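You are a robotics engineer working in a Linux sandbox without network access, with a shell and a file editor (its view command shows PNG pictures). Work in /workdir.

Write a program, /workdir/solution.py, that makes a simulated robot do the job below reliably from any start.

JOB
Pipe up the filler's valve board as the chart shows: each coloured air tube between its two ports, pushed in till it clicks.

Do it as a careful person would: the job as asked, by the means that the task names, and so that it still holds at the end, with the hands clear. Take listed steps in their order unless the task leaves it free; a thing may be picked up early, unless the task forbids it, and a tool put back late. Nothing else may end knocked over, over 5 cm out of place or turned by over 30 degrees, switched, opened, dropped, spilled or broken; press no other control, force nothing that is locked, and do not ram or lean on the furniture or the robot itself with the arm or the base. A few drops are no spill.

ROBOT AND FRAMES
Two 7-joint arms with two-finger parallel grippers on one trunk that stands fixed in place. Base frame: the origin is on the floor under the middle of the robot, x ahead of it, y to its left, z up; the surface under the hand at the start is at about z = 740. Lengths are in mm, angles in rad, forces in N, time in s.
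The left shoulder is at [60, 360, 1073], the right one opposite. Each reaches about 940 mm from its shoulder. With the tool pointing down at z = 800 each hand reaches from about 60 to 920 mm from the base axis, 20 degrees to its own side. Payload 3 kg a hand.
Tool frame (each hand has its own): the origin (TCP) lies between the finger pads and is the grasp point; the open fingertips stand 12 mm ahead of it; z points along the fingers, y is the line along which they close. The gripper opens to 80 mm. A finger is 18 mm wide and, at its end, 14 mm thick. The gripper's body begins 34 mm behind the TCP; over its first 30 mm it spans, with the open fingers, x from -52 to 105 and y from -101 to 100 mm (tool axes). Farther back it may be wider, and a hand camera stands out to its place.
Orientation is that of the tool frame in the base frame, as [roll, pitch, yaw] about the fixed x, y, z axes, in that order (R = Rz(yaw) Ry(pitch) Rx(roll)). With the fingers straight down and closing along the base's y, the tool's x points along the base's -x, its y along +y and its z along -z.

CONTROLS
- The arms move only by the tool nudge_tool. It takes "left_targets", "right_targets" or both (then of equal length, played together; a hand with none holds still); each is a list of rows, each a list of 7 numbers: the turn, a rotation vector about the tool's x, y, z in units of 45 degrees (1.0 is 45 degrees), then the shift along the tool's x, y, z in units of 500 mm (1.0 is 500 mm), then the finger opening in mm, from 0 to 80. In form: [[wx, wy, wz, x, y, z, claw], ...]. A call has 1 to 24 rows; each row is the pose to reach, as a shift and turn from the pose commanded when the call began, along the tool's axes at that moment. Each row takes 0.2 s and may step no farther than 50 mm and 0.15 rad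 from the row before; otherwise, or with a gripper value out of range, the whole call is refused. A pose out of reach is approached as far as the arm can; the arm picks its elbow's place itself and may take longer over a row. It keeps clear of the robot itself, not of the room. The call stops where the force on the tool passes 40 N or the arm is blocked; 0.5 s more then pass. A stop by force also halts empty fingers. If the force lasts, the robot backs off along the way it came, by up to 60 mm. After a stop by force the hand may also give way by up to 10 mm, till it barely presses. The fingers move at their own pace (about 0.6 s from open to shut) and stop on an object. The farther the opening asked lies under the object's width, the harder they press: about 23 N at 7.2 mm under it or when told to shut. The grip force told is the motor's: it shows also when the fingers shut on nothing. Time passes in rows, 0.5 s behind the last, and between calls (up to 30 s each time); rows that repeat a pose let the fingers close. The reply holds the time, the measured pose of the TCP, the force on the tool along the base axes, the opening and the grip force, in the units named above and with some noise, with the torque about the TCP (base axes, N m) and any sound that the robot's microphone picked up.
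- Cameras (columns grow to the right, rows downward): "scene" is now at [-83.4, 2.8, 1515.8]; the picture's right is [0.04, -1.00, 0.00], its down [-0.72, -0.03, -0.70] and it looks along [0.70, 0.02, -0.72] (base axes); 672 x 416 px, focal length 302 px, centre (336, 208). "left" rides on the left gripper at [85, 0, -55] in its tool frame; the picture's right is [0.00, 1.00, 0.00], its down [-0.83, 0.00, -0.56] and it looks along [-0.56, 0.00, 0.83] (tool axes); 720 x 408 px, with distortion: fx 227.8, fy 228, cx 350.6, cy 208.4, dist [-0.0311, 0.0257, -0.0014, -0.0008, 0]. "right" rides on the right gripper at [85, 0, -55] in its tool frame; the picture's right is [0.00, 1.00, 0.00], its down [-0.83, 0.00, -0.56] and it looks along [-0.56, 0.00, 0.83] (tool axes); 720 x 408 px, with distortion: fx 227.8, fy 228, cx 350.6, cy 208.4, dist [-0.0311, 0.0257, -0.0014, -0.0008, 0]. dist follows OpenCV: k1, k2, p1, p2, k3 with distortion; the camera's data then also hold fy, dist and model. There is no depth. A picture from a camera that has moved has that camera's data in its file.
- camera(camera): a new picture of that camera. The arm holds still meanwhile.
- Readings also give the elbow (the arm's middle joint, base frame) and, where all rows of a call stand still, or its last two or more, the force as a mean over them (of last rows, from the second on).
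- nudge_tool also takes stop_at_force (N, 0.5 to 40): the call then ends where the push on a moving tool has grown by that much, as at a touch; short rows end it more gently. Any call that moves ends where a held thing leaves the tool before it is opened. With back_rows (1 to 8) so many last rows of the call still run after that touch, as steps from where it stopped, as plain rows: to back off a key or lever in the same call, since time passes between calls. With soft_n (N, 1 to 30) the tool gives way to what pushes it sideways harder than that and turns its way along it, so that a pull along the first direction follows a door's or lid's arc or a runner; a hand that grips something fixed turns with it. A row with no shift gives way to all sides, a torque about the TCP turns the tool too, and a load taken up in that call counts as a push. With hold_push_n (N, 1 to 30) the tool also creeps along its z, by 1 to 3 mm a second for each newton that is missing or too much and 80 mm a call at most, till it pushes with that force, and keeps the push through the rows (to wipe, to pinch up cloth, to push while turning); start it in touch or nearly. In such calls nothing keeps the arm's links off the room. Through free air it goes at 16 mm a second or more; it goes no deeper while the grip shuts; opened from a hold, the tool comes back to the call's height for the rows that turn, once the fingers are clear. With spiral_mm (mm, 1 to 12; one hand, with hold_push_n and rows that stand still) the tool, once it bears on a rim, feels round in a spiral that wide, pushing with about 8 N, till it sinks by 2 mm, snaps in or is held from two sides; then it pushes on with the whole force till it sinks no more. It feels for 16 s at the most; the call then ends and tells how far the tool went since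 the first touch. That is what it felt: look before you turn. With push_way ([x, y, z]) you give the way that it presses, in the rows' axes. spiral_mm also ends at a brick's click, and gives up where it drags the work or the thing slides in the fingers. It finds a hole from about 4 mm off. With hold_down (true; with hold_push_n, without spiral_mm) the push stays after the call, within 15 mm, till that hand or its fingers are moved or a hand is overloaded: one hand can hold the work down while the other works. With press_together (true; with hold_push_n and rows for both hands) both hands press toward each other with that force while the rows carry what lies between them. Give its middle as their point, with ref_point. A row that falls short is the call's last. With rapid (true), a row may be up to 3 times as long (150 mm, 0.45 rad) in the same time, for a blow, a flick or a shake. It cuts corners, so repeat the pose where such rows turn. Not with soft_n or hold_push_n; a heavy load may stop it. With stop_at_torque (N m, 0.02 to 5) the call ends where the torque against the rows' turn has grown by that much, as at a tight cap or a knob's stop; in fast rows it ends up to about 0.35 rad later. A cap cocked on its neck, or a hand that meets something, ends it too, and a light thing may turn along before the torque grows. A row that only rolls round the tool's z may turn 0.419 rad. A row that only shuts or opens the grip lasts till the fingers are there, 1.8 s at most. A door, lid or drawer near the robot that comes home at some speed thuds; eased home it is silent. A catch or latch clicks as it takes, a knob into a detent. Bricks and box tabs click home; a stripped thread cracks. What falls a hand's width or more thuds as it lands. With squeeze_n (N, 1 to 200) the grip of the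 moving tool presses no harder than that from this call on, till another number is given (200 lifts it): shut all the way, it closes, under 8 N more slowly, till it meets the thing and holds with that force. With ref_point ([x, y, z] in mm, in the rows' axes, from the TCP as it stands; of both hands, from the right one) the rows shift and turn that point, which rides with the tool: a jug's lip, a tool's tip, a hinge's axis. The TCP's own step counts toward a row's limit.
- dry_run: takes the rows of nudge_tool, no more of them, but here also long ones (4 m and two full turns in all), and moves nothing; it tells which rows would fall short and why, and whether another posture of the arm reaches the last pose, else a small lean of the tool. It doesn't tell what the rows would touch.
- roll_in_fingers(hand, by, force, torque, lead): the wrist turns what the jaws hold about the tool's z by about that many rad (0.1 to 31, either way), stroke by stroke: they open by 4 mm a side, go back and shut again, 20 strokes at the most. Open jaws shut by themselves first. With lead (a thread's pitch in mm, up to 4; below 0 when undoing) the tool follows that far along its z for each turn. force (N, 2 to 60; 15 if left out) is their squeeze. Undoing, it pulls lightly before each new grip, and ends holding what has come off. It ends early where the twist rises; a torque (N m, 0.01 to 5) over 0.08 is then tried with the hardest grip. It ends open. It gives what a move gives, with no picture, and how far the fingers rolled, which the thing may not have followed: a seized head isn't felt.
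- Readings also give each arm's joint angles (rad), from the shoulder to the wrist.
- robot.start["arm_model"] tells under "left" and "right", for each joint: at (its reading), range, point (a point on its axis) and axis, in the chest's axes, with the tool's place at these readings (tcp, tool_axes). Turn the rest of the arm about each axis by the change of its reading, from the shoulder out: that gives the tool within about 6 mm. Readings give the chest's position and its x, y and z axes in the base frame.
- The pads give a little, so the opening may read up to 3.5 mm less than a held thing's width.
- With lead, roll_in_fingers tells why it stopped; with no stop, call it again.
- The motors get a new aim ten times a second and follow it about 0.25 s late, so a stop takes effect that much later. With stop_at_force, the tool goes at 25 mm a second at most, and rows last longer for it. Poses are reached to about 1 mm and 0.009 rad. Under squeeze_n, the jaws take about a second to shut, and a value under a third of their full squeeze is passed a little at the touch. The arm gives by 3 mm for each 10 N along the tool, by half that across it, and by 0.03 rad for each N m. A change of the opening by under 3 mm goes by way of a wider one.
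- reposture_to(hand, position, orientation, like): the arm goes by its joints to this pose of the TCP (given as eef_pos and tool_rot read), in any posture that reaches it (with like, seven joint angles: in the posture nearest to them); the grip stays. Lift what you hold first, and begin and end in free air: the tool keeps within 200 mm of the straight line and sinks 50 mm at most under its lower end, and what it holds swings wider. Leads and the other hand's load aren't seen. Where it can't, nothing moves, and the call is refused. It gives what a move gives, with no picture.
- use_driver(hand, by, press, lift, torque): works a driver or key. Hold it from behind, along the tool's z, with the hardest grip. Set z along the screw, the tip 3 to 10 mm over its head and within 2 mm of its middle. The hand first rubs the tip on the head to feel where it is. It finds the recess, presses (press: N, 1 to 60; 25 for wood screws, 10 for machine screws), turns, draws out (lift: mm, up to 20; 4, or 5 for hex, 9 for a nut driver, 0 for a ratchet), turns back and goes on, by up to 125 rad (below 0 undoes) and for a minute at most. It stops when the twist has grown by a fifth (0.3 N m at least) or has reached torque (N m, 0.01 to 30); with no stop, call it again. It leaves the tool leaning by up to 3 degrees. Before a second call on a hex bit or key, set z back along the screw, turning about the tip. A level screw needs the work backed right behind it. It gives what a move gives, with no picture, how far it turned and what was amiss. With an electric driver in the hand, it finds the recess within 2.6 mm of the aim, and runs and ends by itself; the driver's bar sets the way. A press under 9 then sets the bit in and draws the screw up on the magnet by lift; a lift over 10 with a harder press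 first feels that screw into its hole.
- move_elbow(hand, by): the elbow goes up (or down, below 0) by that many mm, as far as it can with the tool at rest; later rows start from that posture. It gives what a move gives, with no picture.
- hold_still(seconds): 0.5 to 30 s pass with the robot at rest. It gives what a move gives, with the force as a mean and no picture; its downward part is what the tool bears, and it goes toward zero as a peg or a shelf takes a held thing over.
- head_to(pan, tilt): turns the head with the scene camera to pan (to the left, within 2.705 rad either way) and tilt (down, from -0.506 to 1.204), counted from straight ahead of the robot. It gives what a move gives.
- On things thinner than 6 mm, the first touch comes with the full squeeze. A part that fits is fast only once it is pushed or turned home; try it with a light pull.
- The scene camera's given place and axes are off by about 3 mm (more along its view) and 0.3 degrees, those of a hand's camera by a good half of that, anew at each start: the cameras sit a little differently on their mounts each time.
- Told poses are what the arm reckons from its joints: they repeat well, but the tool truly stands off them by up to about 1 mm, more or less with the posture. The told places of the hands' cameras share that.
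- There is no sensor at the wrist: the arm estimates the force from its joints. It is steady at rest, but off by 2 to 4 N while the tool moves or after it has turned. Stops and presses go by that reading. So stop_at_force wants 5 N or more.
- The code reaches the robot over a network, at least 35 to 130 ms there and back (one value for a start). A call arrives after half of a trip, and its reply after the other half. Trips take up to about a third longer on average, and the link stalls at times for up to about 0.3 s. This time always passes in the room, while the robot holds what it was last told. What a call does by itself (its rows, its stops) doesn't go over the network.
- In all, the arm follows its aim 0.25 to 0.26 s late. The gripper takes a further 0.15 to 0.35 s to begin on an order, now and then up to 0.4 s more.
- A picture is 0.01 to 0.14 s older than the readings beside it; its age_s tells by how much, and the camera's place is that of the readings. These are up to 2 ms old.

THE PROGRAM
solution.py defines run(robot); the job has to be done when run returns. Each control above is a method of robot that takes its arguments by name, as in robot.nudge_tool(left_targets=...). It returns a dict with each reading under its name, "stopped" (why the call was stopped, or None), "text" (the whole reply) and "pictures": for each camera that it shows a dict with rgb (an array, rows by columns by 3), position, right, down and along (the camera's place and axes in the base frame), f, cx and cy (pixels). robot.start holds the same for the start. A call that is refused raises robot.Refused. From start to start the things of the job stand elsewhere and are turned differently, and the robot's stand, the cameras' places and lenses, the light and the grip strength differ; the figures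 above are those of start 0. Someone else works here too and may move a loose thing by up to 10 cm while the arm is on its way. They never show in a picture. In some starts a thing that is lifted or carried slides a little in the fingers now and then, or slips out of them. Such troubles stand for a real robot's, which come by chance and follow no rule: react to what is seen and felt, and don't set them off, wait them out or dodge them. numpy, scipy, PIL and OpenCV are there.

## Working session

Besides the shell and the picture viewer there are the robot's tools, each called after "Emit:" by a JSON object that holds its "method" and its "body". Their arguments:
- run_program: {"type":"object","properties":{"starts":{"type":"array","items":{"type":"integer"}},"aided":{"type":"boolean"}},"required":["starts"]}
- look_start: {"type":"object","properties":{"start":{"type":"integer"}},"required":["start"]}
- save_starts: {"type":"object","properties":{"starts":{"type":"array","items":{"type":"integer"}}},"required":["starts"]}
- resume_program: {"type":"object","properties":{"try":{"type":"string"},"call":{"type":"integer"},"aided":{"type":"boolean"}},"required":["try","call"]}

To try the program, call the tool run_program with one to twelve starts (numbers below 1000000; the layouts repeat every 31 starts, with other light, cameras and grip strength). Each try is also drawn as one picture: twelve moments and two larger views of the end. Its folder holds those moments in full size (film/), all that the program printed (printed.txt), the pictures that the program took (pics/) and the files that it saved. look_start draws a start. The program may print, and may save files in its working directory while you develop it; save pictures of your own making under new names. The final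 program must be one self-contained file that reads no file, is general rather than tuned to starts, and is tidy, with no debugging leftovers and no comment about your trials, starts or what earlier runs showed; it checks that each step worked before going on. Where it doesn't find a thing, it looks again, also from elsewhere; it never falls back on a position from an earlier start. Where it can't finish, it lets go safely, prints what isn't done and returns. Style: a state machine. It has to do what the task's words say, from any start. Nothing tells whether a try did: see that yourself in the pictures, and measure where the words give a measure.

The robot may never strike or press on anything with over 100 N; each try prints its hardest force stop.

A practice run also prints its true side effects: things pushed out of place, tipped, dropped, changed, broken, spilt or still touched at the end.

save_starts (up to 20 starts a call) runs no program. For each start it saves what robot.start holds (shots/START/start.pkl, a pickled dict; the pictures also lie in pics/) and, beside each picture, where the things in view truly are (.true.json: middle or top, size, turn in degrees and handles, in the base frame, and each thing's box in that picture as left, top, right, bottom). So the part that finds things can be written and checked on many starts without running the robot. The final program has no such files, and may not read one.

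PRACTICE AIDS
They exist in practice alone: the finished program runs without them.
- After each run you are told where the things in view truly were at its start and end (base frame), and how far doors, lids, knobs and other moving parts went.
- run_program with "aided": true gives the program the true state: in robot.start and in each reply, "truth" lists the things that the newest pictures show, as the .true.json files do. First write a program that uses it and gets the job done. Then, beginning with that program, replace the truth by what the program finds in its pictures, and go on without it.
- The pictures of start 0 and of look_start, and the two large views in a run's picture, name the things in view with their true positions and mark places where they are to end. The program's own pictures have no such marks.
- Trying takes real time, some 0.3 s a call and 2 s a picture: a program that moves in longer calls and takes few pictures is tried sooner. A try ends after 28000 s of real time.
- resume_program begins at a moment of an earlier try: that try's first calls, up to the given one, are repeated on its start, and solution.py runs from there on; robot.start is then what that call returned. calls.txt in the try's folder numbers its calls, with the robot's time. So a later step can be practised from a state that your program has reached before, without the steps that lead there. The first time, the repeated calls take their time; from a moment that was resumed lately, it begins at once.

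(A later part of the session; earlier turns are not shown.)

Emit:
{"method": "run_program", "body": {"starts": [314,318,321,324,326,328]}}

```text
start 314: the program ran to its end; ended at 1118 s after 679 calls; force stops 0; side effects: none; picture: runs/037_start314/film.png
truly, at the start (base frame, mm): blue air tube middle [497.0, 93.0, 743.0]; blue plug middle [491.0, 324.0, 747.0], turned -179.0 degrees; blue plug middle [505.0, -137.0, 747.0], turned 2.0 degrees; orange air tube middle [581.0, 69.0, 743.0]; orange plug middle [605.0, 299.0, 747.0], turned -6.0 degrees; orange plug middle [554.0, -160.0, 747.0], turned 173.0 degrees; yellow air tube middle [587.0, -64.0, 744.0]; yellow plug middle [600.0, 126.0, 747.0], turned -4.0 degrees; yellow plug middle [572.0, -254.0, 747.0], turned 175.0 degrees; green air tube middle [719.0, -51.0, 744.0]; green plug middle [730.0, 149.0, 747.0], turned -176.0 degrees; green plug middle [697.0, -250.0, 747.0], turned -3.0 degrees; black air tube middle [692.0, 42.0, 745.0]; black plug middle [660.0, 209.0, 747.0], turned -172.0 degrees; black plug middle [749.0, -119.0, 748.0], turned 22.0 degrees; check valve middle [547.0, -390.0, 763.0], turned 90.0 degrees
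truly, at the end (base frame, mm): blue air tube middle [639.0, 152.0, 760.0]; blue plug middle [746.0, 31.0, 778.0], turned -78.0 degrees; blue plug middle [746.0, 275.0, 778.0], turned 102.0 degrees; orange air tube middle [640.0, 78.0, 758.0]; orange plug middle [746.0, 200.0, 778.0], turned -44.0 degrees; orange plug middle [746.0, -45.0, 778.0], turned -93.0 degrees; yellow air tube middle [650.0, 64.0, 759.0]; yellow plug middle [746.0, 130.0, 778.0], turned 89.0 degrees; yellow plug middle [746.0, -7.0, 778.0], turned 91.0 degrees; green air tube middle [648.0, -166.0, 760.0]; green plug middle [746.0, -253.0, 778.0], turned -90.0 degrees; green plug middle [746.0, -83.0, 778.0], turned -90.0 degrees; black air tube middle [655.0, -158.0, 764.0]; black plug middle [746.0, -121.0, 778.0], turned -90.0 degrees; black plug middle [746.0, -197.0, 778.0], turned -90.0 degrees; check valve middle [547.0, -450.0, 763.0], turned 90.0 degrees
All ten plugs clicked home.

start 318: the program ran to its end; ended at 1041 s after 650 calls; force stops 0; side effects: none; picture: runs/037_start318/film.png
truly, at the start (base frame, mm): blue air tube middle [481.0, 92.0, 743.0]; blue plug middle [463.0, 322.0, 747.0], turned -176.0 degrees; blue plug middle [501.0, -138.0, 747.0], turned 5.0 degrees; orange air tube middle [615.0, 136.0, 743.0]; orange plug middle [677.0, 359.0, 747.0], turned -15.0 degrees; orange plug middle [552.0, -86.0, 747.0], turned 164.0 degrees; yellow air tube middle [624.0, -28.0, 746.0]; yellow plug middle [525.0, 134.0, 748.0], turned 37.0 degrees; yellow plug middle [709.0, -198.0, 747.0], turned -149.0 degrees; green air tube middle [621.0, -10.0, 745.0]; green plug middle [686.0, 174.0, 747.0], turned 147.0 degrees; green plug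 middle [631.0, -205.0, 747.0], turned 14.0 degrees; black air tube middle [708.0, 56.0, 744.0]; black plug middle [699.0, 227.0, 747.0], turned -177.0 degrees; black plug middle [718.0, -114.0, 747.0], turned 4.0 degrees; cylinder middle [613.0, -340.0, 781.0], turned 90.0 degrees
truly, at the end (base frame, mm): blue air tube middle [640.0, 205.0, 757.0]; blue plug middle [746.0, 81.0, 778.0], turned -75.0 degrees; blue plug middle [745.0, 325.0, 777.0], turned -99.0 degrees; orange air tube middle [639.0, 128.0, 757.0]; orange plug middle [746.0, 250.0, 778.0], turned -87.0 degrees; orange plug middle [745.0, 5.0, 777.0], turned -128.0 degrees; yellow air tube middle [649.0, 113.0, 761.0]; yellow plug middle [746.0, 43.0, 778.0], turned -81.0 degrees; yellow plug middle [746.0, 180.0, 778.0], turned 93.0 degrees; green air tube middle [648.0, -117.0, 760.0]; green plug middle [746.0, -203.0, 778.0], turned -90.0 degrees; green plug middle [746.0, -33.0, 778.0], turned -90.0 degrees; black air tube middle [656.0, -108.0, 763.0]; black plug middle [746.0, -71.0, 778.0], turned -84.0 degrees; black plug middle [746.0, -147.0, 778.0], turned -90.0 degrees; check valve middle [547.0, -460.0, 763.0], turned 90.0 degrees
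All ten plugs clicked home.

start 321: the program ran to its end; ended at 999 s after 609 calls; force stops 0; side effects: none; picture: runs/037_start321/film.png
truly, at the start (base frame, mm): blue air tube middle [514.0, 76.0, 743.0]; blue plug middle [562.0, 302.0, 747.0], turned 168.0 degrees; blue plug middle [469.0, -150.0, 747.0], turned -11.0 degrees; orange air tube middle [543.0, -69.0, 743.0]; orange plug middle [568.0, 161.0, 747.0], turned -6.0 degrees; orange plug middle [517.0, -298.0, 747.0], turned 173.0 degrees; yellow air tube middle [611.0, 108.0, 744.0]; yellow plug middle [616.0, 298.0, 747.0], turned -1.0 degrees; yellow plug middle [605.0, -83.0, 747.0], turned 178.0 degrees; green air tube middle [615.0, -108.0, 744.0]; green plug middle [642.0, 91.0, 747.0], turned 172.0 degrees; green plug middle [590.0, -307.0, 747.0], turned -7.0 degrees; black air tube middle [728.0, -51.0, 744.0]; black plug middle [722.0, 119.0, 747.0], turned -178.0 degrees; black plug middle [735.0, -222.0, 747.0], turned 3.0 degrees; cylinder middle [613.0, -390.0, 781.0], turned 90.0 degrees
truly, at the end (base frame, mm): blue air tube middle [639.0, 152.0, 758.0]; blue plug middle [746.0, 31.0, 778.0], turned -60.0 degrees; blue plug middle [746.0, 275.0, 778.0], turned 94.0 degrees; orange air tube middle [639.0, 79.0, 760.0]; orange plug middle [746.0, 200.0, 778.0], turned 65.0 degrees; orange plug middle [746.0, -45.0, 778.0], turned -137.0 degrees; yellow air tube middle [649.0, 64.0, 760.0]; yellow plug middle [746.0, 130.0, 778.0], turned -73.0 degrees; yellow plug middle [746.0, -7.0, 778.0], turned -93.0 degrees; green air tube middle [647.0, -166.0, 759.0]; green plug middle [746.0, -253.0, 778.0], turned -89.0 degrees; green plug middle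 [746.0, -83.0, 778.0], turned -92.0 degrees; black air tube middle [658.0, -154.0, 762.0]; black plug middle [746.0, -197.0, 778.0], turned -87.0 degrees; black plug middle [746.0, -121.0, 778.0], turned -107.0 degrees; check valve middle [547.0, -450.0, 763.0], turned 90.0 degrees
All ten plugs clicked home.

start 324: the program ran to its end; ended at 1059 s after 652 calls; force stops 0; side effects: none; picture: runs/037_start324/film.png
truly, at the start (base frame, mm): blue air tube middle [500.0, 8.0, 743.0]; blue plug middle [513.0, 239.0, 747.0], turned 176.0 degrees; blue plug middle [488.0, -222.0, 747.0], turned -3.0 degrees; orange air tube middle [539.0, 99.0, 743.0]; orange plug middle [514.0, 329.0, 747.0], turned 7.0 degrees; orange plug middle [562.0, -130.0, 747.0], turned -175.0 degrees; yellow air tube middle [625.0, 96.0, 744.0]; yellow plug middle [633.0, 287.0, 747.0], turned -2.0 degrees; yellow plug middle [615.0, -94.0, 747.0], turned 177.0 degrees; green air tube middle [644.0, -69.0, 744.0]; green plug middle [637.0, 131.0, 747.0], turned -178.0 degrees; green plug middle [653.0, -270.0, 747.0], turned 3.0 degrees; black air tube middle [717.0, 51.0, 744.0]; black plug middle [715.0, 222.0, 747.0], turned -180.0 degrees; black plug middle [721.0, -119.0, 747.0], turned 2.0 degrees; cylinder middle [613.0, -340.0, 781.0], turned 90.0 degrees
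truly, at the end (base frame, mm): blue air tube middle [639.0, 203.0, 758.0]; blue plug middle [746.0, 325.0, 778.0], turned -84.0 degrees; blue plug middle [746.0, 81.0, 778.0], turned 109.0 degrees; orange air tube middle [640.0, 126.0, 759.0]; orange plug middle [746.0, 5.0, 778.0], turned 70.0 degrees; orange plug middle [746.0, 250.0, 778.0], turned 103.0 degrees; yellow air tube middle [650.0, 111.0, 759.0]; yellow plug middle [746.0, 43.0, 778.0], turned -89.0 degrees; yellow plug middle [746.0, 180.0, 778.0], turned -93.0 degrees; green air tube middle [646.0, -117.0, 761.0]; green plug middle [746.0, -203.0, 778.0], turned 90.0 degrees; green plug middle [746.0, -33.0, 778.0], turned 90.0 degrees; black air tube middle [656.0, -106.0, 762.0]; black plug middle [746.0, -71.0, 778.0], turned 65.0 degrees; black plug middle [746.0, -147.0, 778.0], turned -118.0 degrees; check valve middle [547.0, -460.0, 763.0], turned 90.0 degrees
All ten plugs clicked home.

start 326: the program ran to its end; ended at 984 s after 606 calls; force stops 0; side effects: none; picture: runs/037_start326/film.png
truly, at the start (base frame, mm): blue air tube middle [543.0, 124.0, 743.0]; blue plug middle [571.0, 353.0, 747.0], turned 175.0 degrees; blue plug middle [517.0, -105.0, 747.0], turned -6.0 degrees; orange air tube middle [541.0, 4.0, 745.0]; orange plug middle [509.0, 229.0, 747.0], turned 20.0 degrees; orange plug middle [532.0, -226.0, 747.0], turned 178.0 degrees; yellow air tube middle [649.0, 166.0, 744.0]; yellow plug middle [686.0, 353.0, 747.0], turned -11.0 degrees; yellow plug middle [610.0, -21.0, 747.0], turned 168.0 degrees; green air tube middle [666.0, -92.0, 744.0]; green plug middle [662.0, 109.0, 747.0], turned -179.0 degrees; green plug middle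 [672.0, -292.0, 747.0], turned 2.0 degrees; black air tube middle [708.0, -18.0, 744.0]; black plug middle [704.0, 152.0, 747.0], turned -179.0 degrees; black plug middle [713.0, -189.0, 747.0], turned 2.0 degrees; cylinder middle [613.0, -390.0, 781.0], turned 90.0 degrees
truly, at the end (base frame, mm): blue air tube middle [639.0, 152.0, 760.0]; blue plug middle [746.0, 31.0, 778.0], turned -81.0 degrees; blue plug middle [746.0, 275.0, 778.0], turned 92.0 degrees; orange air tube middle [639.0, 77.0, 758.0]; orange plug middle [746.0, 200.0, 778.0], turned -89.0 degrees; orange plug middle [746.0, -45.0, 778.0], turned -92.0 degrees; yellow air tube middle [649.0, 64.0, 760.0]; yellow plug middle [746.0, 130.0, 778.0], turned -83.0 degrees; yellow plug middle [746.0, -7.0, 778.0], turned -92.0 degrees; green air tube middle [647.0, -166.0, 759.0]; green plug middle [746.0, -253.0, 778.0], turned 87.0 degrees; green plug middle [746.0, -83.0, 778.0], turned 92.0 degrees; black air tube middle [655.0, -161.0, 767.0]; black plug middle [746.0, -197.0, 778.0], turned 91.0 degrees; black plug middle [746.0, -121.0, 777.0], turned 85.0 degrees; check valve middle [547.0, -450.0, 763.0], turned 90.0 degrees
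All ten plugs clicked home.

start 328: the program ran to its end; ended at 1033 s after 639 calls; force stops 0; side effects: none; picture: runs/037_start328/film.png
truly, at the start (base frame, mm): blue air tube middle [489.0, -7.0, 743.0]; blue plug middle [523.0, 221.0, 747.0], turned 171.0 degrees; blue plug middle [457.0, -236.0, 747.0], turned -8.0 degrees; orange air tube middle [556.0, 71.0, 743.0]; orange plug middle [622.0, 292.0, 747.0], turned -14.0 degrees; orange plug middle [497.0, -151.0, 747.0], turned 169.0 degrees; yellow air tube middle [592.0, 94.0, 745.0]; yellow plug middle [532.0, 272.0, 747.0], turned -151.0 degrees; yellow plug middle [602.0, -94.0, 747.0], turned -6.0 degrees; green air tube middle [740.0, -148.0, 744.0]; green plug middle [713.0, 51.0, 747.0], turned -173.0 degrees; green plug middle [768.0, -347.0, 747.0], turned 9.0 degrees; black air tube middle [691.0, -77.0, 744.0]; black plug middle [670.0, 92.0, 747.0], turned -173.0 degrees; black plug middle [714.0, -246.0, 747.0], turned 8.0 degrees; cylinder middle [613.0, -390.0, 781.0], turned 90.0 degrees
truly, at the end (base frame, mm): blue air tube middle [639.0, 152.0, 759.0]; blue plug middle [746.0, 31.0, 778.0], turned -68.0 degrees; blue plug middle [746.0, 275.0, 778.0], turned 99.0 degrees; orange air tube middle [640.0, 78.0, 757.0]; orange plug middle [746.0, 200.0, 778.0], turned 74.0 degrees; orange plug middle [746.0, -45.0, 778.0], turned -103.0 degrees; yellow air tube middle [648.0, 63.0, 764.0]; yellow plug middle [746.0, 130.0, 778.0], turned -90.0 degrees; yellow plug middle [746.0, -7.0, 778.0], turned -90.0 degrees; green air tube middle [647.0, -167.0, 759.0]; green plug middle [746.0, -83.0, 778.0], turned 76.0 degrees; green plug middle [746.0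, -253.0, 778.0], turned 113.0 degrees; black air tube middle [657.0, -157.0, 760.0]; black plug middle [746.0, -121.0, 778.0], turned 88.0 degrees; black plug middle [746.0, -197.0, 778.0], turned 91.0 degrees; check valve middle [547.0, -450.0, 763.0], turned 90.0 degrees
All ten plugs clicked home.
```

Emit:
{"method": "run_program", "body": {"starts": [329,331,332,337,339]}}

```text
start 329: the program ran to its end; ended at 1088 s after 658 calls; force stops 0; side effects: none; picture: runs/038_start329/film.png
truly, at the start (base frame, mm): blue air tube middle [477.0, -60.0, 743.0]; blue plug middle [434.0, 167.0, 747.0], turned -170.0 degrees; blue plug middle [521.0, -286.0, 747.0], turned 12.0 degrees; orange air tube middle [574.0, -30.0, 743.0]; orange plug middle [568.0, 201.0, 747.0], turned 2.0 degrees; orange plug middle [578.0, -261.0, 747.0], turned -179.0 degrees; yellow air tube middle [614.0, 32.0, 744.0]; yellow plug middle [613.0, 223.0, 747.0], turned 3.0 degrees; yellow plug middle [615.0, -158.0, 747.0], turned 178.0 degrees; green air tube middle [702.0, -80.0, 744.0]; green plug middle [728.0, 119.0, 747.0], turned 171.0 degrees; green plug middle [673.0, -279.0, 747.0], turned -8.0 degrees; black air tube middle [672.0, 87.0, 744.0]; black plug middle [714.0, 250.0, 747.0], turned 175.0 degrees; black plug middle [598.0, -66.0, 748.0], turned -40.0 degrees; check valve middle [547.0, -390.0, 763.0], turned 90.0 degrees
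truly, at the end (base frame, mm): blue air tube middle [639.0, 151.0, 758.0]; blue plug middle [746.0, 31.0, 778.0], turned 86.0 degrees; blue plug middle [746.0, 275.0, 778.0], turned 93.0 degrees; orange air tube middle [639.0, 75.0, 758.0]; orange plug middle [746.0, 200.0, 778.0], turned -69.0 degrees; orange plug middle [746.0, -45.0, 778.0], turned 108.0 degrees; yellow air tube middle [649.0, 61.0, 764.0]; yellow plug middle [746.0, 130.0, 778.0], turned 91.0 degrees; yellow plug middle [746.0, -7.0, 778.0], turned 89.0 degrees; green air tube middle [650.0, -162.0, 755.0]; green plug middle [746.0, -83.0, 778.0], turned -85.0 degrees; green plug middle [746.0, -253.0, 777.0], turned -110.0 degrees; black air tube middle [655.0, -161.0, 766.0]; black plug middle [746.0, -121.0, 778.0], turned -91.0 degrees; black plug middle [746.0, -197.0, 778.0], turned -89.0 degrees; check valve middle [547.0, -450.0, 763.0], turned 90.0 degrees
All ten plugs clicked home.

start 331: the program ran to its end; ended at 1024 s after 639 calls; force stops 0; side effects: none; picture: runs/038_start331/film.png
truly, at the start (base frame, mm): blue air tube middle [521.0, 101.0, 745.0]; blue plug middle [517.0, 331.0, 747.0], turned -179.0 degrees; blue plug middle [552.0, -126.0, 747.0], turned 15.0 degrees; orange air tube middle [523.0, -94.0, 743.0]; orange plug middle [560.0, 134.0, 747.0], turned -8.0 degrees; orange plug middle [482.0, -321.0, 747.0], turned 170.0 degrees; yellow air tube middle [692.0, 173.0, 744.0]; yellow plug middle [665.0, 362.0, 747.0], turned 36.0 degrees; yellow plug middle [720.0, -15.0, 748.0], turned -84.0 degrees; green air tube middle [704.0, -87.0, 744.0]; green plug middle [718.0, 113.0, 747.0], turned -3.0 degrees; green plug middle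 [691.0, -287.0, 747.0], turned 177.0 degrees; black air tube middle [683.0, 65.0, 746.0]; black plug middle [639.0, 230.0, 747.0], turned -169.0 degrees; black plug middle [735.0, -98.0, 748.0], turned 2.0 degrees; check valve middle [547.0, -390.0, 763.0], turned 90.0 degrees
truly, at the end (base frame, mm): blue air tube middle [639.0, 151.0, 759.0]; blue plug middle [746.0, 31.0, 778.0], turned 90.0 degrees; blue plug middle [746.0, 275.0, 778.0], turned 90.0 degrees; orange air tube middle [639.0, 76.0, 759.0]; orange plug middle [746.0, 200.0, 778.0], turned -84.0 degrees; orange plug middle [746.0, -45.0, 778.0], turned -140.0 degrees; yellow air tube middle [651.0, 58.0, 761.0]; yellow plug middle [746.0, 130.0, 778.0], turned 91.0 degrees; yellow plug middle [746.0, -7.0, 778.0], turned 90.0 degrees; green air tube middle [647.0, -166.0, 759.0]; green plug middle [746.0, -253.0, 778.0], turned 81.0 degrees; green plug middle [746.0, -83.0, 778.0], turned -130.0 degrees; black air tube middle [658.0, -154.0, 760.0]; black plug middle [746.0, -121.0, 778.0], turned 89.0 degrees; black plug middle [746.0, -197.0, 778.0], turned 92.0 degrees; check valve middle [547.0, -450.0, 763.0], turned 90.0 degrees
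All ten plugs clicked home.

start 332: the program ran to its end; ended at 1106 s after 709 calls; force stops 0; side effects: none; picture: runs/038_start332/film.png
truly, at the start (base frame, mm): blue air tube middle [508.0, -84.0, 743.0]; blue plug middle [498.0, 147.0, 747.0], turned -178.0 degrees; blue plug middle [520.0, -314.0, 747.0], turned 3.0 degrees; orange air tube middle [586.0, -24.0, 743.0]; orange plug middle [616.0, 205.0, 747.0], turned -7.0 degrees; orange plug middle [557.0, -253.0, 747.0], turned 172.0 degrees; yellow air tube middle [681.0, -179.0, 745.0]; yellow plug middle [608.0, -4.0, 747.0], turned -150.0 degrees; yellow plug middle [728.0, -363.0, 747.0], turned 9.0 degrees; green air tube middle [671.0, -108.0, 744.0]; green plug middle [644.0, 86.0, 747.0], turned -160.0 degrees; green plug middle [633.0, -301.0, 747.0], turned -22.0 degrees; black air tube middle [690.0, -18.0, 744.0]; black plug middle [671.0, 152.0, 747.0], turned -174.0 degrees; black plug middle [711.0, -187.0, 747.0], turned 7.0 degrees; check valve middle [547.0, -490.0, 763.0], turned 90.0 degrees
truly, at the end (base frame, mm): blue air tube middle [639.0, 53.0, 758.0]; blue plug middle [746.0, 175.0, 778.0], turned -57.0 degrees; blue plug middle [746.0, -69.0, 778.0], turned -92.0 degrees; orange air tube middle [640.0, -22.0, 757.0]; orange plug middle [746.0, 100.0, 778.0], turned 90.0 degrees; orange plug middle [746.0, -145.0, 778.0], turned 92.0 degrees; yellow air tube middle [651.0, -30.0, 761.0]; yellow plug middle [746.0, 30.0, 778.0], turned -87.0 degrees; yellow plug middle [746.0, -107.0, 778.0], turned -92.0 degrees; green air tube middle [646.0, -267.0, 759.0]; green plug middle [746.0, -353.0, 778.0], turned 89.0 degrees; green plug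 middle [746.0, -183.0, 778.0], turned 92.0 degrees; black air tube middle [656.0, -257.0, 762.0]; black plug middle [746.0, -221.0, 778.0], turned 87.0 degrees; black plug middle [746.0, -297.0, 778.0], turned 99.0 degrees; check valve middle [547.0, -490.0, 763.0], turned 90.0 degrees
All ten plugs clicked home.

start 337: the program ran to its end; ended at 1044 s after 663 calls; force stops 0; side effects: none; picture: runs/038_start337/film.png
truly, at the start (base frame, mm): blue air tube middle [469.0, 54.0, 743.0]; blue plug middle [436.0, 282.0, 747.0], turned -172.0 degrees; blue plug middle [504.0, -174.0, 747.0], turned 8.0 degrees; orange air tube middle [521.0, 129.0, 747.0]; orange plug middle [610.0, 342.0, 748.0], turned 162.0 degrees; orange plug middle [426.0, -82.0, 747.0], turned -25.0 degrees; yellow air tube middle [589.0, 115.0, 744.0]; yellow plug middle [521.0, 287.0, 747.0], turned -143.0 degrees; yellow plug middle [588.0, -71.0, 747.0], turned -11.0 degrees; green air tube middle [682.0, -79.0, 745.0]; green plug middle [620.0, 112.0, 748.0], turned 19.0 degrees; green plug middle [731.0, -274.0, 747.0], turned -165.0 degrees; black air tube middle [643.0, 23.0, 744.0]; black plug middle [691.0, 187.0, 747.0], turned 164.0 degrees; black plug middle [598.0, -142.0, 747.0], turned -15.0 degrees; cylinder middle [613.0, -340.0, 781.0], turned 90.0 degrees
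truly, at the end (base frame, mm): blue air tube middle [639.0, 201.0, 760.0]; blue plug middle [746.0, 81.0, 778.0], turned 58.0 degrees; blue plug middle [746.0, 325.0, 778.0], turned 92.0 degrees; orange air tube middle [640.0, 127.0, 758.0]; orange plug middle [745.0, 250.0, 777.0], turned 89.0 degrees; orange plug middle [746.0, 5.0, 778.0], turned 90.0 degrees; yellow air tube middle [649.0, 114.0, 762.0]; yellow plug middle [746.0, 180.0, 778.0], turned -90.0 degrees; yellow plug middle [746.0, 43.0, 778.0], turned -91.0 degrees; green air tube middle [647.0, -118.0, 764.0]; green plug middle [746.0, -33.0, 778.0], turned 91.0 degrees; green plug middle [746.0, -203.0, 778.0], turned 89.0 degrees; black air tube middle [656.0, -105.0, 762.0]; black plug middle [746.0, -147.0, 778.0], turned 90.0 degrees; black plug middle [746.0, -71.0, 778.0], turned 90.0 degrees; check valve middle [547.0, -460.0, 763.0], turned 90.0 degrees
All ten plugs clicked home.

start 339: the program ran to its end; ended at 1079 s after 665 calls; force stops 0; side effects: none; picture: runs/038_start339/film.png
truly, at the start (base frame, mm): blue air tube middle [544.0, 57.0, 743.0]; blue plug middle [561.0, 287.0, 747.0], turned 175.0 degrees; blue plug middle [529.0, -174.0, 747.0], turned -3.0 degrees; orange air tube middle [625.0, 126.0, 743.0]; orange plug middle [663.0, 350.0, 747.0], turned 2.0 degrees; orange plug middle [550.0, -91.0, 747.0], turned 163.0 degrees; yellow air tube middle [584.0, 1.0, 746.0]; yellow plug middle [603.0, 190.0, 747.0], turned 171.0 degrees; yellow plug middle [598.0, -188.0, 747.0], turned 8.0 degrees; green air tube middle [735.0, 38.0, 744.0]; green plug middle [733.0, 239.0, 747.0], turned -180.0 degrees; green plug middle [738.0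, -163.0, 747.0], turned 1.0 degrees; black air tube middle [661.0, -84.0, 744.0]; black plug middle [696.0, 83.0, 747.0], turned 168.0 degrees; black plug middle [627.0, -252.0, 747.0], turned -11.0 degrees; cylinder middle [613.0, -390.0, 781.0], turned 90.0 degrees
truly, at the end (base frame, mm): blue air tube middle [639.0, 151.0, 759.0]; blue plug middle [746.0, 31.0, 778.0], turned -5.0 degrees; blue plug middle [746.0, 275.0, 778.0], turned 97.0 degrees; orange air tube middle [639.0, 76.0, 761.0]; orange plug middle [746.0, 200.0, 778.0], turned -90.0 degrees; orange plug middle [746.0, -45.0, 778.0], turned -89.0 degrees; yellow air tube middle [649.0, 64.0, 759.0]; yellow plug middle [746.0, 130.0, 778.0], turned -86.0 degrees; yellow plug middle [746.0, -7.0, 778.0], turned -100.0 degrees; green air tube middle [648.0, -165.0, 758.0]; green plug middle [746.0, -83.0, 778.0], turned 27.0 degrees; green plug middle [746.0, -253.0, 778.0], turned 97.0 degrees; black air tube middle [654.0, -159.0, 766.0]; black plug middle [746.0, -197.0, 778.0], turned 90.0 degrees; black plug middle [746.0, -121.0, 778.0], turned 90.0 degrees; check valve middle [547.0, -450.0, 763.0], turned 90.0 degrees
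All ten plugs clicked home.
```

View /workdir/runs/038_start337/film.png

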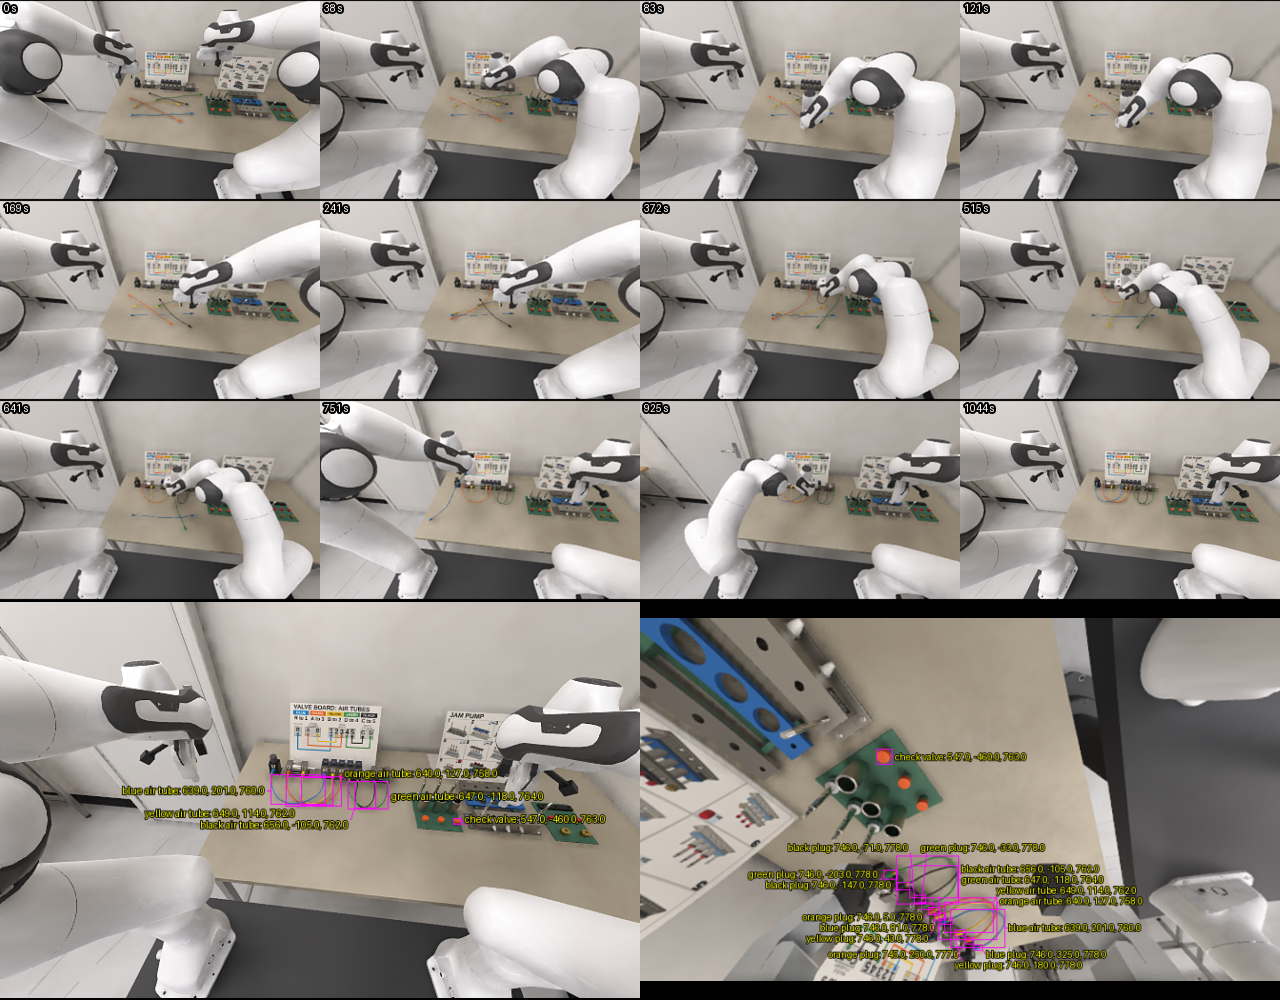

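```bash
cd /workdir && md5sum solution.py keep/final_v7.py && cat runs/03[5-8]_*/printed.txt | sort | uniq -c
```

```text
bbdbf8ef812c98324bcc8c27f6db50d0  solution.py
bbdbf8ef812c98324bcc8c27f6db50d0  keep/final_v7.py
     25 All ten plugs clicked home.
```

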